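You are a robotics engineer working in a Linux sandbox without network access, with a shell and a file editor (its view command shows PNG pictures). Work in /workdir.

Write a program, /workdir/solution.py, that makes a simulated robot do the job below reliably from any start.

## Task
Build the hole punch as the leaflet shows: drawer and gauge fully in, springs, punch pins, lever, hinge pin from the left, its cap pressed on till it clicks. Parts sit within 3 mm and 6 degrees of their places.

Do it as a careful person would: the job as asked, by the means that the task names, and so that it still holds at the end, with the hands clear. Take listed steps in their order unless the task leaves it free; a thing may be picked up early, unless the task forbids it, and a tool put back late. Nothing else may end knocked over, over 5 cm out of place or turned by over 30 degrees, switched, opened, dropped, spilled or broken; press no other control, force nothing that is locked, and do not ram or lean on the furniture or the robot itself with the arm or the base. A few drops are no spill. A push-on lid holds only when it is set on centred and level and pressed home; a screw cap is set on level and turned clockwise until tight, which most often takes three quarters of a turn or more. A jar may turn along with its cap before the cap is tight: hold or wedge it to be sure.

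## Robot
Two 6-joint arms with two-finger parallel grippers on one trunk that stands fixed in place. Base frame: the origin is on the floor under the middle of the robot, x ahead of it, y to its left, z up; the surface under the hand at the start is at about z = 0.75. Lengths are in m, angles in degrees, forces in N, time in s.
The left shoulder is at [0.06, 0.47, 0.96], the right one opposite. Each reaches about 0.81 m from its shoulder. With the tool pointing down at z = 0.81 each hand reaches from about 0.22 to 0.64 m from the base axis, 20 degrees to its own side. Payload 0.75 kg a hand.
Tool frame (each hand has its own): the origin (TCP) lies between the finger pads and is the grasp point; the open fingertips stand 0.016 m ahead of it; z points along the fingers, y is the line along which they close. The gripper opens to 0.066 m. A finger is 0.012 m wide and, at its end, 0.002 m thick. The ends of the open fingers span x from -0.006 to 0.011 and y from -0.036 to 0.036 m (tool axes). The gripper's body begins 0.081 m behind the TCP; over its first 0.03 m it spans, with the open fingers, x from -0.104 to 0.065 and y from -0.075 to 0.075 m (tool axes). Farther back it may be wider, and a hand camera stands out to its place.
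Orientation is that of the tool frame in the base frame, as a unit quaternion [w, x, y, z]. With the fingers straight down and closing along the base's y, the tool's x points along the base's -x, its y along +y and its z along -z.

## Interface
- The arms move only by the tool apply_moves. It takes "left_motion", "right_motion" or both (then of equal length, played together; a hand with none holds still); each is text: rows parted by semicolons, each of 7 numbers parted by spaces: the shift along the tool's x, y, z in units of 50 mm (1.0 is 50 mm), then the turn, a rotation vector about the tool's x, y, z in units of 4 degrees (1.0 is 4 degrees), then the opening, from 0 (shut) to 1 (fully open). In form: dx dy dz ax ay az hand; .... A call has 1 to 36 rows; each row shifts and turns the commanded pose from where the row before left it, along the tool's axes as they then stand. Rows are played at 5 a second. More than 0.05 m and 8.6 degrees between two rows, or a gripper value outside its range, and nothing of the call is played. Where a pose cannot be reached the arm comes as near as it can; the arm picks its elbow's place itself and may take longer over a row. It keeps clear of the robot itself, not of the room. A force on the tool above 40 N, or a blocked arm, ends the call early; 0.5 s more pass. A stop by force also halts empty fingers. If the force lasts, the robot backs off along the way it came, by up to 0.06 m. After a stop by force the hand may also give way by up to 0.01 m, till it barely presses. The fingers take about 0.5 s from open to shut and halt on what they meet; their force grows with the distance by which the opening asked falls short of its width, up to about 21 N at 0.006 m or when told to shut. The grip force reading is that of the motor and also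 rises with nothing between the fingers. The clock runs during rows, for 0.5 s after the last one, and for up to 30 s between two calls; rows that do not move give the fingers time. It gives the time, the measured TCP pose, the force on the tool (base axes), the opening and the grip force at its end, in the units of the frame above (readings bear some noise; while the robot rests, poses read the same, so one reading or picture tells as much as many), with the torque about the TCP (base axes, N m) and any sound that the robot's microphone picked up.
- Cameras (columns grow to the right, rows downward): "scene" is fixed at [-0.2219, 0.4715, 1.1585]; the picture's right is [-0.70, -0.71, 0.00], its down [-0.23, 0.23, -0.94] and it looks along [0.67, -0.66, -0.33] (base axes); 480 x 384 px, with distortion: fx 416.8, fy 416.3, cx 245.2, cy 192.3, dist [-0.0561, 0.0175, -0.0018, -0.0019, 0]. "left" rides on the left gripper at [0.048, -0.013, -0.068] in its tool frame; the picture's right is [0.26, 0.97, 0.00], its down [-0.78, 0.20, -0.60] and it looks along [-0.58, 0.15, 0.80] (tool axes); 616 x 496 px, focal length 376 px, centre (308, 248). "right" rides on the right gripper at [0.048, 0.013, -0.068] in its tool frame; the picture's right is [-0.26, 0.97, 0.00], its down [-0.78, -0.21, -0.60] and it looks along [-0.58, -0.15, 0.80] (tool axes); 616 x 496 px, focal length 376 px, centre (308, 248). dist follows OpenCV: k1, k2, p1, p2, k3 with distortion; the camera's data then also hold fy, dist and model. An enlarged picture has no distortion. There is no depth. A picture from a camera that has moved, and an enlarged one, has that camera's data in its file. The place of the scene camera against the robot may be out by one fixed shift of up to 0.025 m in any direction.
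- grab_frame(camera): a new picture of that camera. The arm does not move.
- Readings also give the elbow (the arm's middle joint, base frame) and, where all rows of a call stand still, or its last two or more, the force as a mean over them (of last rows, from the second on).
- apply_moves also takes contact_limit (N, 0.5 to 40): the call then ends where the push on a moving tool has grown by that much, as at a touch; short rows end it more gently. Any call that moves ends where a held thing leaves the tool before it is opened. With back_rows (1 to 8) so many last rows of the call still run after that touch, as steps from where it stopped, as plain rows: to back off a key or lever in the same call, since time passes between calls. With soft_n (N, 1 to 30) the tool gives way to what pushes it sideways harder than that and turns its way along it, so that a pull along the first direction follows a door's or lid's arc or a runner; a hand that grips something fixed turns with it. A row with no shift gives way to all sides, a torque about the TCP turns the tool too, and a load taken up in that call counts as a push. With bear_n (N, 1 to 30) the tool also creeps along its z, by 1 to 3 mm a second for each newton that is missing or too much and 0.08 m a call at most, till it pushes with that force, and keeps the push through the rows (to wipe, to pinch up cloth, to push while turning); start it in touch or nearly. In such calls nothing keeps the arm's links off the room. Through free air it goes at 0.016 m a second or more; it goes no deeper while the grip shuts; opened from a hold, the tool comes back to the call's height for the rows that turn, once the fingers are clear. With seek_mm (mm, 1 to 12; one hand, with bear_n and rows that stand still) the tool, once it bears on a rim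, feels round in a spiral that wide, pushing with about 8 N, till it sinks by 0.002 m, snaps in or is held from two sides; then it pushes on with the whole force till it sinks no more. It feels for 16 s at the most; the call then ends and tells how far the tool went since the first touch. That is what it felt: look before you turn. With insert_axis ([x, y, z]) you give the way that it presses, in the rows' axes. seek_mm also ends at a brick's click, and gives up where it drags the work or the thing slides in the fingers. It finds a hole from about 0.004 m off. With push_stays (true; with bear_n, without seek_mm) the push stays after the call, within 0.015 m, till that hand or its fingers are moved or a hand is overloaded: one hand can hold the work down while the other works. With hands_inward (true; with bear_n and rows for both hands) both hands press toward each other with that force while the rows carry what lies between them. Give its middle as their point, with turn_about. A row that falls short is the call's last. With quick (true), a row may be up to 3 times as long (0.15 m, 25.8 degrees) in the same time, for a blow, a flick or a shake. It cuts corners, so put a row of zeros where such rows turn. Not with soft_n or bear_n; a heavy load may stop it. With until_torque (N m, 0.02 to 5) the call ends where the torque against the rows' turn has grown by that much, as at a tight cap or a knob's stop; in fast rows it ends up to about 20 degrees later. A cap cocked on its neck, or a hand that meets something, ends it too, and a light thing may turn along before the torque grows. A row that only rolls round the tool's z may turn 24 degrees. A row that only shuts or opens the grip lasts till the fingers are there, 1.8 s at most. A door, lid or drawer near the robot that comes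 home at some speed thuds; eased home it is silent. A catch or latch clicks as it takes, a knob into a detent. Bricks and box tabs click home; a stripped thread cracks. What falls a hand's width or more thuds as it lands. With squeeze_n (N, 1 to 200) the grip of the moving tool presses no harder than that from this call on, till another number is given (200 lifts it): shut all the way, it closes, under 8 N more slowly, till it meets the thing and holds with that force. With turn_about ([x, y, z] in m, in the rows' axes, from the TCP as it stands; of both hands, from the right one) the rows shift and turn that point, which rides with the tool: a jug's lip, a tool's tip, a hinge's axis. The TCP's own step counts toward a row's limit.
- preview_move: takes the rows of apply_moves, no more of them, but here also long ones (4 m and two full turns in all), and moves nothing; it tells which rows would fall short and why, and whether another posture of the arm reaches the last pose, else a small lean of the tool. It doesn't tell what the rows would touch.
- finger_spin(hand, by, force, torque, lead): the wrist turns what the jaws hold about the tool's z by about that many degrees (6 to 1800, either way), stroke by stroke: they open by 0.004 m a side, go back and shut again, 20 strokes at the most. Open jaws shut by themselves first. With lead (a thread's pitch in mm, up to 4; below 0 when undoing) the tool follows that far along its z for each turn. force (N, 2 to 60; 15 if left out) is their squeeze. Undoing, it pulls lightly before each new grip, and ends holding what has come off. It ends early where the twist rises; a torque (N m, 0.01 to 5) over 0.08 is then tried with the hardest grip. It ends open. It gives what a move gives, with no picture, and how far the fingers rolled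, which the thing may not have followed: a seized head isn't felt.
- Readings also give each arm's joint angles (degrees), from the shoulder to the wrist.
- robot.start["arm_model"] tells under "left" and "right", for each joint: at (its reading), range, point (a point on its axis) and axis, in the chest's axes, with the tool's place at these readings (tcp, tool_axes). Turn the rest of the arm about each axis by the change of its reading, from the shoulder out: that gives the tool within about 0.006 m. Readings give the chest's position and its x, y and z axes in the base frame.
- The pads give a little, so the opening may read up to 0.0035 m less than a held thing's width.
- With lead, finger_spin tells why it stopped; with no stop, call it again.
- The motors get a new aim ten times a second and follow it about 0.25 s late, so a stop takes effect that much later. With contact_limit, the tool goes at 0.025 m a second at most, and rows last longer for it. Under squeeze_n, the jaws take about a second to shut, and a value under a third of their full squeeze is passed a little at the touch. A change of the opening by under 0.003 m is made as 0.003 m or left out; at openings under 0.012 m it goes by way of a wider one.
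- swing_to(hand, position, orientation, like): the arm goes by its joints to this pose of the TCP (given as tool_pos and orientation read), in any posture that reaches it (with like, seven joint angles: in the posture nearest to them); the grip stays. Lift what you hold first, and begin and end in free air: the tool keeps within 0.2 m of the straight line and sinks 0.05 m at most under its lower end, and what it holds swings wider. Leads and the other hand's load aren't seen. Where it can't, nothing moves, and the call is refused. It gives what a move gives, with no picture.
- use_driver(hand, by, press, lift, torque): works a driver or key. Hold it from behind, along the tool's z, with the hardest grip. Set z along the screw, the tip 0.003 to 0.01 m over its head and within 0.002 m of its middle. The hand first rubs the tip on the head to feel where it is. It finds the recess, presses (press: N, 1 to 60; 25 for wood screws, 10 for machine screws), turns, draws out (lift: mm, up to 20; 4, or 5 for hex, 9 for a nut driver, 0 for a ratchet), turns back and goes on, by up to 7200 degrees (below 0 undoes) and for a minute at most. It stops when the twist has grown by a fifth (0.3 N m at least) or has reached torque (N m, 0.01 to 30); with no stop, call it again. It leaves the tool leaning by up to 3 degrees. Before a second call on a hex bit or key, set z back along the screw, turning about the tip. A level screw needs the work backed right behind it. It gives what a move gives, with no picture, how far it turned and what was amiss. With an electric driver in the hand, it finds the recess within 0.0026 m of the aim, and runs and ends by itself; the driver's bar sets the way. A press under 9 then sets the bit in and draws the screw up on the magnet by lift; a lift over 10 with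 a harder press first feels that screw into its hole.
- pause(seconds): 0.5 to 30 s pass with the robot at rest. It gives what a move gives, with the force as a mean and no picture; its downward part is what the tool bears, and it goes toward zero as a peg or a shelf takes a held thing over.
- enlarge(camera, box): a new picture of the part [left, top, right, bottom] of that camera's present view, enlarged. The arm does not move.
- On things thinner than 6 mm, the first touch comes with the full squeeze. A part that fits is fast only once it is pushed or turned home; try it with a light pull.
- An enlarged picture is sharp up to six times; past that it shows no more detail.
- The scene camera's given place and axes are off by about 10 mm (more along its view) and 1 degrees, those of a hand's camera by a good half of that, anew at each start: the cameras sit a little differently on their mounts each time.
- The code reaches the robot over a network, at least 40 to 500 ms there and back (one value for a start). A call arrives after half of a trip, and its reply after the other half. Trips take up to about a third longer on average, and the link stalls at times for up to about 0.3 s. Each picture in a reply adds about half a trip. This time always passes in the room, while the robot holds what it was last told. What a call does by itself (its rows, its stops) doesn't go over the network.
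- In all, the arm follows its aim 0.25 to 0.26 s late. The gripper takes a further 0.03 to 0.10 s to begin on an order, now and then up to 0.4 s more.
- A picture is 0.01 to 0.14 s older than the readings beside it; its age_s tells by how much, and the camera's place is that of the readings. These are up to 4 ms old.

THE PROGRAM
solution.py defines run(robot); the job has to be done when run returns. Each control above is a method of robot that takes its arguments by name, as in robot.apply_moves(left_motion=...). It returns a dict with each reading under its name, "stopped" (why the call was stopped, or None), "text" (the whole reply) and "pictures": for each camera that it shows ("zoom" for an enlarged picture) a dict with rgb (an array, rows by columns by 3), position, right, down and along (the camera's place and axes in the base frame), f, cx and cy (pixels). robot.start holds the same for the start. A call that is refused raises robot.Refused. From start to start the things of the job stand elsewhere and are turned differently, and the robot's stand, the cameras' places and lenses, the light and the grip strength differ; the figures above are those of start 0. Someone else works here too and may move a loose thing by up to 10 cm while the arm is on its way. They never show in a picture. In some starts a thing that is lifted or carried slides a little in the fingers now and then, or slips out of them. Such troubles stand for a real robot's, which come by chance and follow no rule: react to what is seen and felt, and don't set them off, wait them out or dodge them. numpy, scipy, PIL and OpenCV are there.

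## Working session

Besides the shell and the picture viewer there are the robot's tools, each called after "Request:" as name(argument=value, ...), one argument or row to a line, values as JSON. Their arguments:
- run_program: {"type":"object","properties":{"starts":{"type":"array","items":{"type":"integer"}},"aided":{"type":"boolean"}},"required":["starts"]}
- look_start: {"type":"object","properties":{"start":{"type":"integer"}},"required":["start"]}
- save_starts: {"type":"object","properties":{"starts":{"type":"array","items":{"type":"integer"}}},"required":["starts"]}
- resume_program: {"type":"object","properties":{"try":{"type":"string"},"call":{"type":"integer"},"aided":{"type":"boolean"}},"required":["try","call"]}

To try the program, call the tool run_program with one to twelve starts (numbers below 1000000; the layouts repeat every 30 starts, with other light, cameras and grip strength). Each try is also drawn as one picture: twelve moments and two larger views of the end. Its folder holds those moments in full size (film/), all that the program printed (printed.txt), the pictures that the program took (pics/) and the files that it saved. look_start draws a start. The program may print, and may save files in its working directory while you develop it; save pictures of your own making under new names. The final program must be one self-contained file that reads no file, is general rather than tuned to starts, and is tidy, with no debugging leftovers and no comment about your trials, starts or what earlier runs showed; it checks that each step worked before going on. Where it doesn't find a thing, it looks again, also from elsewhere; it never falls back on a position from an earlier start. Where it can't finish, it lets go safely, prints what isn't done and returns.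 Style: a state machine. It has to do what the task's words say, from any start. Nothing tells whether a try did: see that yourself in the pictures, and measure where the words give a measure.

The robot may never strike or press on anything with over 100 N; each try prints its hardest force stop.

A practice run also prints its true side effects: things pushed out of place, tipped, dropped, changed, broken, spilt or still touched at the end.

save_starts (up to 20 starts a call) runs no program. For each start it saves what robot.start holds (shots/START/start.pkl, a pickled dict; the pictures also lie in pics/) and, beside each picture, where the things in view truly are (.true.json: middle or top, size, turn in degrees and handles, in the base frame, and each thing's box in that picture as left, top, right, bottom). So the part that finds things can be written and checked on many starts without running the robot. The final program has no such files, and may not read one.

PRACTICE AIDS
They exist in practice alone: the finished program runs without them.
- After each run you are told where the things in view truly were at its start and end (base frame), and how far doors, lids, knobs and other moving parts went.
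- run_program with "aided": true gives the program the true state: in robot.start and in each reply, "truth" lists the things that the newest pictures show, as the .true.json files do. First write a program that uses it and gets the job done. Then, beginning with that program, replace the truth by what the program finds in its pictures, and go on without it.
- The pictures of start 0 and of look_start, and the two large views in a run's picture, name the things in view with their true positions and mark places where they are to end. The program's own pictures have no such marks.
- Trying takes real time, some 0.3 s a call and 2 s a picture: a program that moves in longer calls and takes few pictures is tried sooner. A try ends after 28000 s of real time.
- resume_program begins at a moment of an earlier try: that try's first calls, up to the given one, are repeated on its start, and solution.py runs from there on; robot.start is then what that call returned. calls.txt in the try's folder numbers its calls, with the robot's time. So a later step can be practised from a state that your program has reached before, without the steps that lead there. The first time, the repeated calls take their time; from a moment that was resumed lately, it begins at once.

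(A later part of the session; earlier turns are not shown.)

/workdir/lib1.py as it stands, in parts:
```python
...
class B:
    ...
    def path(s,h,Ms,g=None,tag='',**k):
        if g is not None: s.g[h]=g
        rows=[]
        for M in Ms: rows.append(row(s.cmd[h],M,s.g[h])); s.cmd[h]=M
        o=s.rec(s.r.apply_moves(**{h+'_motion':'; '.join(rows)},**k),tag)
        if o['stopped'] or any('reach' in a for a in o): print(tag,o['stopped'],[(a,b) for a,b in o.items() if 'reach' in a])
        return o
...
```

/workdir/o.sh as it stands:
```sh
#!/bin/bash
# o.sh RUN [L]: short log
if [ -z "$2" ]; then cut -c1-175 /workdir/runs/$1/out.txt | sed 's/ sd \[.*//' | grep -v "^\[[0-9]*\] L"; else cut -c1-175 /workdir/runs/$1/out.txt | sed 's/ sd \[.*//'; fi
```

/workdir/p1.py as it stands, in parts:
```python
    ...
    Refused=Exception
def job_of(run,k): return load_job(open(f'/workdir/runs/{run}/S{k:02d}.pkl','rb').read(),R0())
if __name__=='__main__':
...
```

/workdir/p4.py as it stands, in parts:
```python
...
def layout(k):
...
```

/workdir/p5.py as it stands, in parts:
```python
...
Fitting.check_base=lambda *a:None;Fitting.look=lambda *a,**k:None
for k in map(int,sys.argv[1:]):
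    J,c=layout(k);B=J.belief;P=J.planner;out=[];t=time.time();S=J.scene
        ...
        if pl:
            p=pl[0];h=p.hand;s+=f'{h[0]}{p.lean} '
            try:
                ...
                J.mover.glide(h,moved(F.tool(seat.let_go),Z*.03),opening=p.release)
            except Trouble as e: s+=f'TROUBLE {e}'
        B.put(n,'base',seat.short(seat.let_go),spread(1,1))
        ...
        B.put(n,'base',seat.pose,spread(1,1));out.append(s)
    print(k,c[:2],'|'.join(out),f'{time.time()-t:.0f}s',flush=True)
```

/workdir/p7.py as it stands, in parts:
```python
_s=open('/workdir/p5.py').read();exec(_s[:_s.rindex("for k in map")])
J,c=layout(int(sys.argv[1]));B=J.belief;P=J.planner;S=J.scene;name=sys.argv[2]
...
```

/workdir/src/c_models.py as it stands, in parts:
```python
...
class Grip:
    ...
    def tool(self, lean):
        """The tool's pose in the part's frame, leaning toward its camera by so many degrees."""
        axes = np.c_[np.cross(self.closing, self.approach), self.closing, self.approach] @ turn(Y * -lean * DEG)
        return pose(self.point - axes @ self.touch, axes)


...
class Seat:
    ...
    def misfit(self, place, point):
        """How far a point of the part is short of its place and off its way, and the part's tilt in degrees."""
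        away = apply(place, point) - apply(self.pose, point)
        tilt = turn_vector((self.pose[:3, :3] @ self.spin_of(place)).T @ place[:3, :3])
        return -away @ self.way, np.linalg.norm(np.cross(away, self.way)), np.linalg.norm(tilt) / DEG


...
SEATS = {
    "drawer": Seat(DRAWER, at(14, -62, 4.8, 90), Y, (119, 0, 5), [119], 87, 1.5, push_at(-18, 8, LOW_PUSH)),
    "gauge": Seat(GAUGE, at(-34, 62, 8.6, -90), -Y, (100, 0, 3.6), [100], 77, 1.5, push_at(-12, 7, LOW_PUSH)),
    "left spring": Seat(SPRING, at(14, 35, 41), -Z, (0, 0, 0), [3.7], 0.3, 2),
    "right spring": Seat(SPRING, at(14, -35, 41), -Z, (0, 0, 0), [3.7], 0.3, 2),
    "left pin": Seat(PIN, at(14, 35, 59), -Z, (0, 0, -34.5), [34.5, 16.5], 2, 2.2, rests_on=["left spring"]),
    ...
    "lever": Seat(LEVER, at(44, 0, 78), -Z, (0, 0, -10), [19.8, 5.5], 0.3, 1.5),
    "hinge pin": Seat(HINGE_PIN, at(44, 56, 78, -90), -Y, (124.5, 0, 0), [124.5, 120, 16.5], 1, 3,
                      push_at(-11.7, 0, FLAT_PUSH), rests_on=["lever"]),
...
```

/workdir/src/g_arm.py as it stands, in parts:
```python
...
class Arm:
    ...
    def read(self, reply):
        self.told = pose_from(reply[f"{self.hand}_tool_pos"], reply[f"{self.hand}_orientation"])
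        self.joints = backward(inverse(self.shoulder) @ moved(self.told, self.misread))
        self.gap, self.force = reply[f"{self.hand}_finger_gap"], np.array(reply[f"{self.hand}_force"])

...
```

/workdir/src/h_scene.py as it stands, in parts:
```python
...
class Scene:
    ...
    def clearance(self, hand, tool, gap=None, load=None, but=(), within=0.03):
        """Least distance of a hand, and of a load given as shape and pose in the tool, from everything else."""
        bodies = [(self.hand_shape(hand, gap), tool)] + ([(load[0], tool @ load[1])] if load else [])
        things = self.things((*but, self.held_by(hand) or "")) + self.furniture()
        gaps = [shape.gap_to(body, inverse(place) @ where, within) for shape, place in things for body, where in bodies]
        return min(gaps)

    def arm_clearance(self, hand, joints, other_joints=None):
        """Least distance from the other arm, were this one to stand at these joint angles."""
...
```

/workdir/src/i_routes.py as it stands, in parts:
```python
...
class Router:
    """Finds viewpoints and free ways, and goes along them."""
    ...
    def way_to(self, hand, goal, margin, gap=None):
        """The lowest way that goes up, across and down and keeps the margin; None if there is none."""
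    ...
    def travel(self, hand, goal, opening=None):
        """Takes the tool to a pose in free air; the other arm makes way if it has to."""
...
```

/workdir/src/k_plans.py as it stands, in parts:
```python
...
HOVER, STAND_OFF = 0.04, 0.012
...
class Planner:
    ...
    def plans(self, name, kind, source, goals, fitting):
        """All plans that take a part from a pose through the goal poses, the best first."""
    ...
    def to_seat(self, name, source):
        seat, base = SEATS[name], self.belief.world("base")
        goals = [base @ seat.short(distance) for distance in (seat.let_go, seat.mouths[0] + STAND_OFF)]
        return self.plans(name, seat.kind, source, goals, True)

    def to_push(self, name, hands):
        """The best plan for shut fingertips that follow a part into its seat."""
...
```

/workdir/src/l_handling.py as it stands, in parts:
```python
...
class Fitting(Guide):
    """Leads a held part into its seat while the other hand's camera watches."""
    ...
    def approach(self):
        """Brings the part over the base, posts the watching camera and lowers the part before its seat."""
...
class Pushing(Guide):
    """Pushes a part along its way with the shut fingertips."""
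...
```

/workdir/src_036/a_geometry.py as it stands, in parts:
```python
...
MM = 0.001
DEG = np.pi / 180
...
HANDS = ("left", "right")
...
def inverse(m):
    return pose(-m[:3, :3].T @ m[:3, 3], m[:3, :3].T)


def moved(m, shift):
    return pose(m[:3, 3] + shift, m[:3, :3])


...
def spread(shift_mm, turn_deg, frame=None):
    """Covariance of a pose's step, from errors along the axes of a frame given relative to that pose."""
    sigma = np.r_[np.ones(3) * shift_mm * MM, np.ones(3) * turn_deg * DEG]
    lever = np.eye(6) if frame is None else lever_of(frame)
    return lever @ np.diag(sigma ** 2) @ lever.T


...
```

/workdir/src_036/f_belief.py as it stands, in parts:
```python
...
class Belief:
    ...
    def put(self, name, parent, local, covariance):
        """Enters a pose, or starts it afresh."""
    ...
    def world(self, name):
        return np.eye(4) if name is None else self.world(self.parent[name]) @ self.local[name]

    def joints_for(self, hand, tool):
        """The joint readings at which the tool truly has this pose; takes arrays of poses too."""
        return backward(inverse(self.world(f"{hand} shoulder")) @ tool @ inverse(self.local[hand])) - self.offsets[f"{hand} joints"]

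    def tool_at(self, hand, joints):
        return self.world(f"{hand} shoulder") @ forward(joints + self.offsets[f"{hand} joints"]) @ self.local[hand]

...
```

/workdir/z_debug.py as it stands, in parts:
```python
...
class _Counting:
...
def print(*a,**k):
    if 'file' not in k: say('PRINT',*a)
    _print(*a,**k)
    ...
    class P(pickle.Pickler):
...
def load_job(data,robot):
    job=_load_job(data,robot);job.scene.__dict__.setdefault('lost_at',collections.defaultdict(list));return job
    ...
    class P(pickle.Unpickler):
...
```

```bash
cd /workdir; cat > p8.py <<'E'
_s=open('/workdir/p5.py').read();exec(_s[:_s.rindex("for k in map")])
for k in map(int,sys.argv[1:]):
    J,c=layout(k);B=J.belief;P=J.planner;out=[];t=time.time();S=J.scene
    for n,seat in SEATS.items():
        if n!='cap': B.put(n,'base',seat.pose,spread(1,1))
    n='cap';seat=SEATS[n];pl=P.to_seat(n,B.world(n));p=pl[0];h=p.hand;s=f'{h[0]}{p.lean} '
    try:
        J.router.travel(h,moved(B.world(n)@p.pick_spin@p.hold,Z*HOVER),p.opening)
        B.put(n,h,inverse(p.hold),spread(1,1));J.handler.plans[n]=p;S.arms[h].gap=p.grip.width-.001;S.arms[h].opening=0
        F=Fitting(J.handler,n);F.approach();s+=J.router.last
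        pp=P.to_push('hinge pin',['left']);G=Pushing(J.handler,'hinge pin',pp)
        direct=J.router.way_to('left',G.tool(0.012),0.015,0.066) is not None
        s+=f' back {pp.lean} direct {direct} armcl {S.arm_clearance("left",B.joints_for("left",G.tool(0.012)))*1000:.0f}'
        J.router.travel('left',G.tool(0.012),0.0);s+=' ok'
    except Trouble as e: s+=f' TROUBLE {e}'
    print(k,c[:2],s,f'{time.time()-t:.0f}s',flush=True)
E
(python3 p8.py 0 1 2 3 4 5 6 7 8 9 10 11 12 13 14 > p8a.txt 2>&1 &  python3 p8.py 15 16 17 18 19 20 21 22 23 24 25 26 27 28 29 > p8b.txt 2>&1; wait); cat p8a.txt p8b.txt
```

```text
0 [ 0.38 -0.05] r20 27cm w34 a48 back 80 direct True armcl 50 ok 1s
1 [ 0.33 -0.05] r20 27cm w34 a48 back 80 direct True armcl 50 ok 1s
2 [0.42 0.05] r28 27cm w34 a46 back 80 direct True armcl 50 ok 1s
3 [ 0.33 -0.05] r20 27cm w34 a48 back 80 direct True armcl 50 ok 1s
4 [ 0.38 -0.05] r20 27cm w34 a48 back 80 direct True armcl 50 ok 1s
5 [ 0.33 -0.15] r20 27cm w34 a48 back 80 direct True armcl 50 ok 1s
6 [ 0.38 -0.1 ] r20 27cm w34 a48 back 80 direct True armcl 50 ok 1s
7 [0.38 0.  ] r20 27cm w34 a48 back 80 direct True armcl 50 ok 1s
8 [ 0.33 -0.1 ] r20 27cm w34 a48 back 80 direct True armcl 50 ok 1s
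9 [0.42 0.05] r28 27cm w34 a46 back 80 direct True armcl 50 ok 1s
10 [0.38 0.  ] r20 27cm w34 a48 back 80 direct True armcl 50 ok 1s
11 [ 0.33 -0.05] r20 27cm w34 a48 back 80 direct True armcl 50 ok 1s
12 [ 0.33 -0.05] r20 27cm w34 a48 back 80 direct True armcl 50 ok 1s
13 [ 0.33 -0.05] r20 27cm w34 a48 back 80 direct True armcl 50 ok 1s
14 [ 0.33 -0.05] r20 27cm w34 a48 back 80 direct True armcl 50 ok 1s
15 [ 0.33 -0.1 ] r20 27cm w34 a48 back 80 direct True armcl 50 ok 1s
16 [0.38 0.  ] r20 27cm w34 a48 back 80 direct True armcl 50 ok 1s
17 [0.42 0.  ] r20 27cm w34 a48 back 80 direct True armcl 50 ok 1s
18 [0.42 0.05] r28 27cm w34 a46 back 80 direct True armcl 50 ok 1s
19 [0.38 0.  ] r20 27cm w34 a48 back 80 direct True armcl 50 ok 1s
20 [ 0.33 -0.1 ] r20 27cm w34 a48 back 80 direct True armcl 50 ok 1s
21 [ 0.33 -0.1 ] r20 27cm w34 a48 back 80 direct True armcl 50 ok 1s
22 [ 0.33 -0.15] r20 27cm w34 a48 back 80 direct True armcl 50 ok 1s
23 [0.33 0.  ] r20 27cm w34 a48 back 80 direct True armcl 50 ok 1s
24 [0.33 0.05] r20 27cm w34 a48 back 80 direct True armcl 50 ok 1s
25 [ 0.33 -0.05] r20 27cm w34 a48 back 80 direct True armcl 50 ok 1s
26 [ 0.33 -0.15] r20 27cm w34 a48 back 80 direct True armcl 50 ok 1s
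27 [ 0.33 -0.1 ] r20 27cm w34 a48 back 80 direct True armcl 50 ok 1s
28 [ 0.33 -0.05] r20 27cm w34 a48 back 80 direct True armcl 50 ok 1s
29 [ 0.33 -0.05] r20 27cm w34 a48 back 80 direct True armcl 50 ok 1s
```

```bash
cd /workdir; ./o.sh 037_start46 | grep -n "S4[89]\|S5[0-3]\|no free\|watch" | tail -22; cat > p9.py <<'E'
_s=open('/workdir/p5.py').read();exec(_s[:_s.rindex("for k in map")])
run,k=sys.argv[1],int(sys.argv[2])
J=load_job(open(f'/workdir/runs/{run}/S{k:02d}.pkl','rb').read(),J.scene.robot if 'J' in globals() else layout(0)[0].scene.robot)
B=J.belief;P=J.planner;S=J.scene
F=Fitting(J.handler,'cap');F.approach();print(J.router.last, B.world('left camera')[:3,3], S.arms['left'].joints/DEG)
pp=P.to_push('hinge pin',['left']);G=Pushing(J.handler,'hinge pin',pp)
st=SEATS['hinge pin'].misfit(B.local['hinge pin'],G.point)[0]+STAND_OFF
goal=G.tool(st);print(st,pp.lean,B.joints_for('left',goal)/DEG)
for m in (0.015,0.006):
    print(m,J.router.way_to('left',goal,m,0.066) is not None,S.clearance('left',goal,0.066),S.clearance('left',goal,0.0),S.arm_clearance('left',B.joints_for('left',goal)))
try: J.router.travel('left',goal,0.0);print('ok')
except Trouble as e: print(e)
E
python3 p9.py 037_start46 49
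```

```text
23:[75] watch left True [-229.42  -36.01  127.81]
61:[144] watch right True [-250.57   28.35  170.4 ]
90:[195] watch right True [-244.71   60.78  125.95]
107:[230] watch right True [-245.41   -8.86  126.48]
124:[268] watch left True [-115.08  217.85  219.67]
151:[322] watch left True [-14.02 206.15 182.18]
170:[367] watch right True [  76.21 -223.25  157.75]
195:[435] watch right True [-153.67   10.73  187.3 ]
216:[469] ==== S48 pick cap ('right', 20) cpu 149 t 1011.9
219:[483] ==== S49 insert cap ('right', 20) cpu 151 t 1050.5
220:[486] watch left True [-180.38   19.64  193.54]
222:[492] PRINT Trouble in insert: there is no free way for the left hand
223:[492] ==== S50 recover cap ('right', 20) cpu 155 t 1064.5
224:[498] ==== S51 choose cap ('right', 20) cpu 156 t 1096.6
225:[498] ==== S52 check hinge pin ('right', 20) cpu 156 t 1096.6
226:[499] watch left True [-25.57  62.41 248.87]
229:[501] ==== S53 choose hinge pin ('right', 20) cpu 156 t 1101.0
231:[505] watch left True [-160.72   11.51  139.29]
233:[511] PRINT Trouble in insert: there is no free way for the left hand
238:[525] watch right True [ 67.18  31.15 266.17]
246:[542] watch left True [-159.73   12.14  137.65]
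248:[548] PRINT Trouble in insert: there is no free way for the left hand
27cm w34 a50 [-0.15  0.08  0.19] [-69.76  13.79 108.14  40.25  25.66 -52.53]
0.01259004322148068 80 [ -27.2    44.01  105.59 -106.04   68.83  152.65]
0.015 True 0.020907348265682774 0.011030992268554515 0.05
0.006 True 0.020907348265682774 0.011030992268554515 0.05
ok
```

```bash
cd /workdir; ./o.sh 037_start46 L | awk '/^\[(48[6-9]|49[0-2]|50[5-9]|51[01]|54[2-8])\]/' | cut -c1-120
```

```text
[486] watch left True [-180.38   19.64  193.54]
[487] L240 left z1.0 board:0.89/318(0.4,0.1d) base:0.81/258(0.1,0.0d)
[489] L241 left z1.0 board:0.90/304(0.1,0.0d) base:0.81/259(0.0,0.0d) cap:0.48/21(0.3,0.1d)
[490] L242 left z5.0 board:0.92/478(0.1,0.0d) base:0.79/186(0.1,0.0d) cap:0.90/92(1.9,0.8d)
[491] L243 right z1.0 board:0.87/446(0.3,0.1d) base:0.72/334(0.1,0.0d) cap:0.64/88(0.9,0.4d)
[492] L244 right z1.7 board:0.86/121(0.1,0.0d) base:0.68/353(0.0,0.0d) cap:0.63/152(0.1,0.4d)
[492]    F r look short 25.2 aside [-1.6 -1.2] rot [-0.6  0.  -0.2] F [-0.3  1.3 -0.5] base [0.53 0.69] 0.1
[492] PRINT Trouble in insert: there is no free way for the left hand
[492] ==== S50 recover cap ('right', 20) cpu 155 t 1064.5
[505] watch left True [-160.72   11.51  139.29]
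[506] L249 left z1.0 board:0.87/323(0.3,0.0d) base:0.81/249(0.2,0.1d)
[508] L250 left z1.0 board:0.87/322(0.0,0.0d) base:0.80/249(0.1,0.0d) cap:0.75/25(0.4,0.2d)
[509] L251 left z4.8 board:0.92/410(0.1,0.0d) base:0.81/189(0.1,0.0d) cap:0.91/118(0.3,0.7d)
[510] L252 right z1.0 board:0.88/442(0.1,0.1d) base:0.74/344(0.1,0.0d) cap:0.67/90(0.0,0.1d)
[511] L253 right z1.7 board:0.88/115(0.0,0.0d) base:0.68/355(0.1,0.0d) cap:0.64/153(0.0,0.2d)
[511]    F r look short 22.7 aside [-0.4  1.4] rot [ 0.3 -0.3 -0. ] F [ 6.   5.2 -1. ] base [0.6  0.71] 0.0
[511] PRINT Trouble in insert: there is no free way for the left hand
[511] ==== S55 recover cap ('right', 20) cpu 159 t 1123.6
[542] watch left True [-159.73   12.14  137.65]
[543] L264 left z1.0 board:0.87/322(0.3,0.1d) base:0.82/249(0.3,0.0d)
[545] L265 left z1.0 board:0.87/323(0.1,0.0d) base:0.81/254(0.1,0.0d) cap:0.68/24(1.0,0.1d)
[546] L266 left z4.7 board:0.92/384(0.1,0.0d) base:0.83/174(0.1,0.0d) cap:0.90/107(0.1,0.2d)
[547] L267 right z1.0 board:0.87/447(0.1,0.0d) base:0.72/346(0.1,0.0d) cap:0.67/93(0.1,0.1d)
[548] L268 right z1.7 board:0.87/130(0.0,0.0d) base:0.68/369(0.0,0.0d) cap:0.66/159(0.0,0.2d)
[548]    F r look short 24.8 aside [-0.3 -0.3] rot [ 0.1 -0.1  0.2] F [-3.7 -2.7 -0.2] base [0.61 0.74] 0.0
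[548] PRINT Trouble in insert: there is no free way for the left hand
[548] ==== S62 recover cap ('right', 20) cpu 165 t 1226.9
```

```bash
cd /workdir; cat > p9.py <<'E'
_s=open('/workdir/p5.py').read();exec(_s[:_s.rindex("for k in map")])
run,k=sys.argv[1],int(sys.argv[2])
J=load_job(open(f'/workdir/runs/{run}/S{k:02d}.pkl','rb').read(),layout(0)[0].scene.robot)
B=J.belief;P=J.planner;S=J.scene
print(J.state,[(h,(S.arms[h].joints/DEG).round()) for h in HANDS])
pp=P.to_push('hinge pin',['left']);G=Pushing(J.handler,'hinge pin',pp)
st=SEATS['hinge pin'].misfit(B.local['hinge pin'],G.point)[0]+STAND_OFF
goal=G.tool(st);print(st,pp.lean,B.joints_for('left',goal)/DEG)
_f=Router._free
def f(R,hand,path,across,margin,gap,load):
    room=lambda j:S.clearance(hand,B.tool_at(hand,j),gap,load,within=margin+MM)
    print('   across',min(room(j) for j in across[1:-1]),'all',min(room(j) for j in path[::2]),'arm',min(S.arm_clearance(hand,j) for j in path[::2]),S.arm_clearance(hand,path[0]))
    return _f(R,hand,path,across,margin,gap,load)
Router._free=f
for m in (0.015,0.006):
    print(m,J.router.way_to('left',goal,m,0.066) is not None,S.clearance('left',goal,0.066),S.clearance('left',goal,0.0),S.arm_clearance('left',B.joints_for('left',goal)))
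Router._free=_f
try: J.router.travel('left',goal,0.0);print('ok')
except Trouble as e: print(e)
E
python3 p9.py 037_start46 50;python3 p9.py 037_start46 55
```

```text
recover [('left', array([-78.,  22.,  95.,  47.,  42., -74.])), ('right', array([ 41.,  34.,  82.,  17.,  56., -60.]))]
0.012603148012023824 80 [ -27.24   44.03  105.61 -106.14   68.8   152.76]
   across -0.004100647500343838 all -0.0026518833961756243 arm 0.02581504971502277 0.05
   across 0.016 all 0.016 arm 0.02731928453693086 0.05
   across 0.016 all 0.016 arm 0.02731928453693086 0.05
   across 0.016 all 0.016 arm 0.02731928453693086 0.05
   across 0.016 all 0.016 arm 0.02604501845145235 0.05
   across 0.016 all 0.016 arm 0.03007830809705056 0.05
0.015 False 0.02089961302559451 0.011031997245728762 0.05
   across -0.004100647500343838 all -0.0026518833961756243 arm 0.02581504971502277 0.05
   across 0.007 all 0.007 arm 0.02731928453693086 0.05
   across 0.007 all 0.007 arm 0.02731928453693086 0.05
   across 0.007 all 0.007 arm 0.02731928453693086 0.05
   across 0.007 all 0.007 arm 0.02604501845145235 0.05
   across 0.007 all 0.007 arm 0.03007830809705056 0.05
0.006 False 0.02089961302559451 0.011031997245728762 0.05
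ok
recover [('left', array([ -78.,   28.,  100.,   74.,   36., -100.])), ('right', array([ 41.,  34.,  82.,  17.,  55., -59.]))]
0.012317470637810874 80 [ -27.29   44.02  105.53 -106.13   68.78  152.57]
   across -0.01398516028470452 all -0.013974577984930799 arm 0.025455730648524494 0.05
   across -0.005984295476058651 all -0.005952035653892296 arm 0.024969645453468817 0.05
   across -0.005984295476058651 all -0.005952035653892296 arm 0.024969645453468817 0.05
   across 0.014013706550596049 all 0.014013706550596049 arm 0.023468819370741606 0.05
   across 0.016 all 0.016 arm 0.025724865550048368 0.05
   across 0.016 all 0.016 arm 0.029658685506731036 0.05
0.015 False 0.02093775288673122 0.010909824088212873 0.05
   across -0.01398516028470452 all -0.013974577984930799 arm 0.025455730648524494 0.05
   across -0.005984295476058651 all -0.005952035653892296 arm 0.024969645453468817 0.05
   across -0.005984295476058651 all -0.005952035653892296 arm 0.024969645453468817 0.05
   across 0.007 all 0.007 arm 0.023468819370741606 0.05
   across 0.007 all 0.007 arm 0.025724865550048368 0.05
   across 0.007 all 0.007 arm 0.029658685506731036 0.05
0.006 False 0.02093775288673122 0.010909824088212873 0.05
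ok
```

Request:
run_program(
  starts=[38,48,36,41,39,52,87,65],
)

```text
start 38: the program ran to its end; ended at 1206 s after 562 calls; force stops 0; side effects: none; picture: runs/038_start38/film.png
truly, at the start (base frame, m): chip drawer middle [0.292, -0.329, 0.771], turned 150.0 degrees; paper gauge middle [0.24, 0.251, 0.773], turned -91.0 degrees; return spring middle [0.417, -0.002, 0.771], turned 5.0 degrees; punch pin middle [0.453, -0.169, 0.783], turned -89.0 degrees; return spring middle [0.445, 0.061, 0.771], turned 61.0 degrees; punch pin middle [0.437, -0.275, 0.783], turned -90.0 degrees; punch lever middle [0.379, 0.175, 0.779], turned -90.0 degrees; hinge pin middle [0.385, -0.366, 0.774], turned 0.0 degrees; pin cap middle [0.44, -0.378, 0.774], turned -157.0 degrees; punch base middle [0.325, -0.1, 0.806], turned -90.0 degrees; punch parts board middle [0.345, -0.1, 0.765], turned -90.0 degrees; punch leaflet middle [0.603, -0.123, 0.883], turned -92.0 degrees; index card middle [0.61, 0.27, 0.751], turned -87.0 degrees; white-clipped folder middle [0.696, -0.595, 0.763], turned -98.0 degrees
truly, at the end (base frame, m): chip drawer middle [0.341, -0.114, 0.775], turned -90.0 degrees; paper gauge middle [0.293, -0.084, 0.782], turned -90.0 degrees; return spring middle [0.342, -0.138, 0.812], turned -135.0 degrees; return spring middle [0.341, -0.068, 0.812], turned 99.0 degrees; punch pin middle [0.341, -0.137, 0.808], turned -121.0 degrees; punch lever middle [0.326, -0.102, 0.838], turned -90.0 degrees; hinge pin middle [0.371, -0.102, 0.84], turned 0.0 degrees; pin cap middle [0.371, -0.166, 0.84], turned 1.0 degrees; punch base middle [0.327, -0.102, 0.806], turned -90.0 degrees; punch parts board middle [0.345, -0.1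, 0.765], turned -90.0 degrees; index card middle [0.61, 0.27, 0.751], turned -87.0 degrees; punch leaflet middle [0.603, -0.123, 0.883], turned -92.0 degrees
truly, parts that move: white-clipped folder cover turns from 0 (shut) to 182 (open) degrees: -0 at the start, -0 to -0 on the way, -0 at the end; navy folder cover turns from 0 (shut) to 182 (open) degrees: -0 at the start, -0 to -0 on the way, -0 at the end
Trouble in relay: the left hand was stopped on its way: stopped in row 24 (left hand): the held thing left the tool; the commanded pose is now the measured one
The hole punch is built.

start 48: the program ran to its end; ended at 1347 s after 614 calls; force stops 0; side effects: none; picture: runs/038_start48/film.png
truly, at the start (base frame, m): chip drawer middle [0.361, -0.147, 0.771], turned 79.0 degrees; paper gauge middle [0.371, 0.407, 0.771], turned -62.0 degrees; return spring middle [0.559, 0.168, 0.771], turned -90.0 degrees; punch pin middle [0.532, -0.02, 0.783], turned 156.0 degrees; return spring middle [0.561, 0.224, 0.771], turned -123.0 degrees; punch pin middle [0.517, -0.118, 0.777], turned 133.0 degrees; punch lever middle [0.479, 0.325, 0.779], turned -90.0 degrees; hinge pin middle [0.484, -0.216, 0.774], turned 0.0 degrees; pin cap middle [0.54, -0.228, 0.774], turned -157.0 degrees; punch base middle [0.425, 0.05, 0.806], turned -90.0 degrees; punch parts board middle [0.445, 0.05, 0.765], turned -90.0 degrees
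truly, at the end (base frame, m): paper gauge middle [0.391, 0.065, 0.782], turned -90.0 degrees; return spring middle [0.439, 0.013, 0.812], turned -118.0 degrees; punch pin middle [0.439, 0.082, 0.808], turned 156.0 degrees; return spring middle [0.439, 0.082, 0.812], turned -123.0 degrees; punch pin middle [0.439, 0.012, 0.808], turned 147.0 degrees; punch lever middle [0.425, 0.047, 0.838], turned -90.0 degrees; hinge pin middle [0.469, 0.048, 0.84], turned -180.0 degrees; punch base middle [0.425, 0.047, 0.806], turned -90.0 degrees
truly, parts that move: stationery drawer slides from 0 (shut) to 270 (open) mm: 0 at the start, 0 to 0 on the way, 0 at the end; white-clipped folder cover turns from 0 (shut) to 182 (open) degrees: -0 at the start, -0 to -0 on the way, -0 at the end; navy folder cover turns from 0 (shut) to 182 (open) degrees: -0 at the start, -0 to -0 on the way, -0 at the end
Trouble in insert: the gauge does not go in
The hole punch is built.

start 36: the program ran to its end; ended at 1070 s after 577 calls; force stops 0; side effects: none; picture: runs/038_start36/film.png
truly, at the start (base frame, m): chip drawer middle [0.342, -0.466, 0.768], turned 121.0 degrees; paper gauge middle [0.293, 0.163, 0.773], turned -90.0 degrees; return spring middle [0.519, 0.039, 0.771], turned -169.0 degrees; punch pin middle [0.501, -0.177, 0.783], turned 103.0 degrees; return spring middle [0.48, 0.075, 0.771], turned -90.0 degrees; punch pin middle [0.47, -0.216, 0.783], turned 66.0 degrees; punch lever middle [0.429, 0.175, 0.779], turned -90.0 degrees; hinge pin middle [0.435, -0.366, 0.774], turned 0.0 degrees; pin cap middle [0.49, -0.378, 0.774], turned -157.0 degrees; punch base middle [0.375, -0.1, 0.806], turned -90.0 degrees; punch parts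 board middle [0.395, -0.1, 0.765], turned -90.0 degrees; stationery drawer middle [0.364, -0.05, 0.637], slid to 0.0 (shut 0.0, open 0.27); punch leaflet middle [0.663, -0.131, 0.883], turned -85.0 degrees
truly, at the end (base frame, m): chip drawer middle [0.39, -0.114, 0.775], turned -90.0 degrees; paper gauge middle [0.341, -0.084, 0.782], turned -90.0 degrees; return spring middle [0.389, -0.137, 0.812], turned 135.0 degrees; punch pin middle [0.39, -0.067, 0.808], turned 133.0 degrees; return spring middle [0.39, -0.066, 0.812], turned -34.0 degrees; punch pin middle [0.39, -0.136, 0.808], turned -25.0 degrees; punch lever middle [0.375, -0.102, 0.838], turned -90.0 degrees; hinge pin middle [0.42, -0.101, 0.84], turned 0.0 degrees; pin cap middle [0.42, -0.166, 0.84], turned -169.0 degrees; punch base middle [0.376, -0.102, 0.806], turned -90.0 degrees; punch parts board middle [0.395, -0.1, 0.765], turned -90.0 degrees
truly, parts that move: stationery drawer slides from 0 (shut) to 270 (open) mm: 0 at the start, 0 to 0 on the way, 0 at the end; white-clipped folder cover turns from 0 (shut) to 182 (open) degrees: -0 at the start, -0 to -0 on the way, -0 at the end; navy folder cover turns from 0 (shut) to 182 (open) degrees: -0 at the start, -0 to -0 on the way, -0 at the end; manila folder cover turns from 0 (shut) to 182 (open) degrees: -0 at the start, -0 to -0 on the way, -0 at the end
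The hole punch is built.

start 41: the program ran to its end; ended at 732 s after 273 calls; force stops 0; side effects: punch drawer is still touched; picture: runs/038_start41/film.png
truly, at the start (base frame, m): chip drawer middle [0.286, -0.41, 0.769], turned -51.0 degrees; paper gauge middle [0.284, 0.192, 0.773], turned -70.0 degrees; return spring middle [0.449, 0.017, 0.771], turned 168.0 degrees; punch pin middle [0.411, -0.103, 0.783], turned 169.0 degrees; return spring middle [0.447, 0.119, 0.771], turned -7.0 degrees; punch pin middle [0.466, -0.224, 0.783], turned 12.0 degrees; punch lever middle [0.379, 0.225, 0.779], turned -90.0 degrees; hinge pin middle [0.384, -0.316, 0.774], turned 0.0 degrees; pin cap middle [0.44, -0.328, 0.774], turned -157.0 degrees; punch base middle [0.325, -0.05, 0.806], turned -90.0 degrees; punch parts board middle [0.345, -0.05, 0.765], turned -90.0 degrees; punch leaflet middle [0.601, -0.036, 0.883], turned -90.0 degrees
truly, at the end (base frame, m): chip drawer middle [0.307, -0.405, 1.012], turned 15.0 degrees; paper gauge middle [0.284, 0.192, 0.773], turned -70.0 degrees; return spring middle [0.449, 0.017, 0.771], turned 168.0 degrees; punch pin middle [0.432, -0.103, 0.767], turned 122.0 degrees; return spring middle [0.447, 0.119, 0.771], turned -7.0 degrees; punch pin middle [0.466, -0.224, 0.783], turned 12.0 degrees; punch lever middle [0.379, 0.225, 0.779], turned -90.0 degrees; hinge pin middle [0.385, -0.316, 0.774], turned 0.0 degrees; pin cap middle [0.44, -0.327, 0.774], turned -157.0 degrees; index card middle [0.61, 0.32, 0.751], turned -87.0 degrees; punch parts board middle [0.345, -0.05, 0.765], turned -90.0 degrees
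truly, parts that move: white-clipped folder cover turns from 0 (shut) to 182 (open) degrees: -0 at the start, -0 to -0 on the way, -0 at the end; navy folder cover turns from 0 (shut) to 182 (open) degrees: -0 at the start, -0 to -0 on the way, -0 at the end; manila folder cover turns from 0 (shut) to 182 (open) degrees: -0 at the start, -0 to -0 on the way, -0 at the end
Trouble in insert: the drawer pushes the base along
Trouble in insert: the robot stopped: refused: row 1 steps farther than a row can; nothing moved
Trouble in insert: the robot stopped: refused: row 1 steps farther than a row can; nothing moved
Trouble in insert: the base is not as it should be
Trouble in insert: the robot stopped: refused: row 1 steps farther than a row can; nothing moved
Trouble in insert: the base is not as it should be
Trouble in insert: the robot stopped: refused: row 1 steps farther than a row can; nothing moved
Not done: drawer, gauge, left spring, right spring, left pin, right pin, lever, hinge pin, cap

start 39: the program ran to its end; ended at 985 s after 538 calls; force stops 0; side effects: none; picture: runs/038_start39/film.png
truly, at the start (base frame, m): chip drawer middle [0.373, -0.203, 0.771], turned 95.0 degrees; paper gauge middle [0.343, 0.313, 0.773], turned -90.0 degrees; return spring middle [0.505, 0.144, 0.771], turned 40.0 degrees; punch pin middle [0.53, -0.015, 0.783], turned 99.0 degrees; return spring middle [0.556, 0.201, 0.771], turned -178.0 degrees; punch pin middle [0.537, -0.125, 0.783], turned -90.0 degrees; punch lever middle [0.479, 0.325, 0.779], turned -90.0 degrees; hinge pin middle [0.484, -0.216, 0.774], turned 0.0 degrees; pin cap middle [0.54, -0.228, 0.774], turned -157.0 degrees; punch base middle [0.425, 0.05, 0.806],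 turned -90.0 degrees; punch parts board middle [0.445, 0.05, 0.765], turned -90.0 degrees; punch leaflet middle [0.705, 0.079, 0.883], turned -90.0 degrees; stationery drawer middle [0.414, 0.1, 0.637], slid to 0.0 (shut 0.0, open 0.27)
truly, at the end (base frame, m): paper gauge middle [0.391, 0.068, 0.782], turned -90.0 degrees; return spring middle [0.439, 0.015, 0.812], turned 85.0 degrees; punch pin middle [0.439, 0.084, 0.808], turned 82.0 degrees; return spring middle [0.44, 0.085, 0.812], turned -157.0 degrees; punch pin middle [0.439, 0.015, 0.808], turned -67.0 degrees; punch lever middle [0.425, 0.049, 0.838], turned -90.0 degrees; hinge pin middle [0.469, 0.05, 0.84], turned 0.0 degrees; punch base middle [0.426, 0.05, 0.806], turned -90.0 degrees
truly, parts that move: stationery drawer slides from 0 (shut) to 270 (open) mm: 0 at the start, 0 to 0 on the way, 0 at the end; white-clipped folder cover turns from 0 (shut) to 182 (open) degrees: -0 at the start, -0 to -0 on the way, -0 at the end; navy folder cover turns from 0 (shut) to 182 (open) degrees: -0 at the start, -0 to -0 on the way, -0 at the end
The hole punch is built.

start 52: the program ran to its end; ended at 1451 s after 608 calls; force stops 0; side effects: none; picture: runs/038_start52/film.png
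truly, at the start (base frame, m): chip drawer middle [0.281, -0.408, 0.771], turned 102.0 degrees; paper gauge middle [0.269, 0.15, 0.773], turned -90.0 degrees; return spring middle [0.437, -0.063, 0.771], turned -113.0 degrees; punch pin middle [0.412, -0.251, 0.783], turned -155.0 degrees; return spring middle [0.461, 0.033, 0.771], turned -94.0 degrees; punch pin middle [0.437, -0.325, 0.783], turned -90.0 degrees; punch lever middle [0.379, 0.125, 0.779], turned -90.0 degrees; hinge pin middle [0.385, -0.416, 0.774], turned 0.0 degrees; pin cap middle [0.44, -0.428, 0.774], turned -157.0 degrees; punch base middle [0.325, -0.15, 0.806], turned -90.0 degrees; punch parts board middle [0.345, -0.15, 0.765], turned -90.0 degrees; punch leaflet middle [0.598, -0.148, 0.883], turned -89.0 degrees
truly, at the end (base frame, m): chip drawer middle [0.339, -0.164, 0.775], turned -90.0 degrees; paper gauge middle [0.292, -0.134, 0.782], turned -90.0 degrees; return spring middle [0.34, -0.186, 0.812], turned 129.0 degrees; punch pin middle [0.339, -0.117, 0.808], turned 56.0 degrees; return spring middle [0.34, -0.117, 0.812], turned -111.0 degrees; punch pin middle [0.34, -0.186, 0.808], turned 73.0 degrees; punch lever middle [0.325, -0.152, 0.838], turned -90.0 degrees; hinge pin middle [0.369, -0.152, 0.84], turned -180.0 degrees; pin cap middle [0.369, -0.216, 0.84], turned 2.0 degrees; punch base middle [0.325, -0.152, 0.806], turned -90.0 degrees; punch parts board middle [0.345, -0.15, 0.765], turned -90.0 degrees; punch leaflet middle [0.598, -0.148, 0.883], turned -89.0 degrees; index card middle [0.61, 0.22, 0.751], turned -87.0 degrees
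truly, parts that move: white-clipped folder cover turns from 0 (shut) to 182 (open) degrees: -0 at the start, -0 to -0 on the way, -0 at the end; navy folder cover turns from 0 (shut) to 182 (open) degrees: -0 at the start, -0 to -0 on the way, -0 at the end
Trouble in insert: the left hand was stopped on its way: stopped in row 7 (left hand): the held thing left the tool; the commanded pose is now the measured one
The hole punch is built.

start 87: the program ran to its end; ended at 1455 s after 623 calls; force stops 0; side effects: none; picture: runs/038_start87/film.png
truly, at the start (base frame, m): chip drawer middle [0.291, -0.324, 0.771], turned -127.0 degrees; paper gauge middle [0.263, 0.195, 0.773], turned 119.0 degrees; return spring middle [0.403, -0.014, 0.772], turned 90.0 degrees; punch pin middle [0.45, -0.136, 0.783], turned -27.0 degrees; return spring middle [0.429, 0.008, 0.771], turned -55.0 degrees; punch pin middle [0.437, -0.275, 0.783], turned -90.0 degrees; punch lever middle [0.379, 0.175, 0.779], turned -90.0 degrees; hinge pin middle [0.385, -0.366, 0.774], turned 0.0 degrees; pin cap middle [0.44, -0.378, 0.774], turned -157.0 degrees; punch base middle [0.325, -0.1, 0.806], turned -90.0 degrees; punch parts board middle [0.345, -0.1, 0.765], turned -90.0 degrees; punch leaflet middle [0.612, -0.086, 0.883], turned -87.0 degrees; index card middle [0.61, 0.27, 0.751], turned -87.0 degrees
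truly, at the end (base frame, m): chip drawer middle [0.341, -0.117, 0.775], turned -91.0 degrees; paper gauge middle [0.293, -0.086, 0.782], turned -90.0 degrees; return spring middle [0.34, -0.139, 0.812], turned 109.0 degrees; punch pin middle [0.341, -0.069, 0.808], turned -102.0 degrees; return spring middle [0.342, -0.07, 0.812], turned 8.0 degrees; punch pin middle [0.341, -0.139, 0.808], turned -77.0 degrees; punch lever middle [0.326, -0.105, 0.838], turned -90.0 degrees; hinge pin middle [0.371, -0.105, 0.84], turned 179.0 degrees; punch base middle [0.327, -0.104, 0.806], turned -91.0 degrees; punch parts board middle [0.345, -0.1, 0.765], turned -90.0 degrees; index card middle [0.61, 0.27, 0.751], turned -87.0 degrees
truly, parts that move: white-clipped folder cover turns from 0 (shut) to 182 (open) degrees: -0 at the start, -0 to -0 on the way, -0 at the end; navy folder cover turns from 0 (shut) to 182 (open) degrees: -0 at the start, -0 to -0 on the way, -0 at the end
The hole punch is built.

start 65: the program ran to its end; ended at 1861 s after 740 calls; force stops 0; side effects: none; picture: runs/038_start65/film.png
truly, at the start (base frame, m): chip drawer middle [0.291, -0.4, 0.771], turned -141.0 degrees; paper gauge middle [0.277, 0.187, 0.773], turned 93.0 degrees; return spring middle [0.469, -0.037, 0.771], turned 99.0 degrees; punch pin middle [0.439, -0.222, 0.783], turned 53.0 degrees; return spring middle [0.436, 0.05, 0.771], turned -23.0 degrees; punch pin middle [0.437, -0.325, 0.783], turned -90.0 degrees; punch lever middle [0.379, 0.125, 0.779], turned -90.0 degrees; hinge pin middle [0.384, -0.416, 0.774], turned 0.0 degrees; pin cap middle [0.44, -0.428, 0.774], turned -157.0 degrees; punch base middle [0.325,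 -0.15, 0.806], turned -90.0 degrees; punch parts board middle [0.345, -0.15, 0.765], turned -90.0 degrees; punch leaflet middle [0.603, -0.13, 0.883], turned -90.0 degrees; index card middle [0.61, 0.22, 0.751], turned -87.0 degrees
truly, at the end (base frame, m): chip drawer middle [0.34, -0.166, 0.775], turned -91.0 degrees; paper gauge middle [0.293, -0.134, 0.782], turned -91.0 degrees; return spring middle [0.341, -0.188, 0.812], turned 83.0 degrees; punch pin middle [0.34, -0.188, 0.808], turned -176.0 degrees; punch lever middle [0.326, -0.153, 0.838], turned -91.0 degrees; hinge pin middle [0.371, -0.154, 0.84], turned 179.0 degrees; pin cap middle [0.369, -0.22, 0.84], turned 174.0 degrees; punch base middle [0.327, -0.153, 0.806], turned -91.0 degrees; punch parts board middle [0.345, -0.15, 0.765], turned -90.0 degrees; punch leaflet middle [0.603, -0.13, 0.883], turned -90.0 degrees; index card middle [0.61, 0.22, 0.751], turned -87.0 degrees
truly, parts that move: white-clipped folder cover turns from 0 (shut) to 182 (open) degrees: -0 at the start, -0 to -0 on the way, -0 at the end; navy folder cover turns from 0 (shut) to 182 (open) degrees: -0 at the start, -0 to -0 on the way, -0 at the end
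Trouble in pick: the left spring is not where it was
Trouble in pick: the right pin is not where it was
Trouble in pick: the right pin is not where it was
Trouble in locate: the right pin is nowhere to be seen
Trouble in insert: the hinge pin is not as it should be
Trouble in insert: there is no free way for the left hand
Trouble in press: the cap has not clicked
Not done: hinge pin, cap
```

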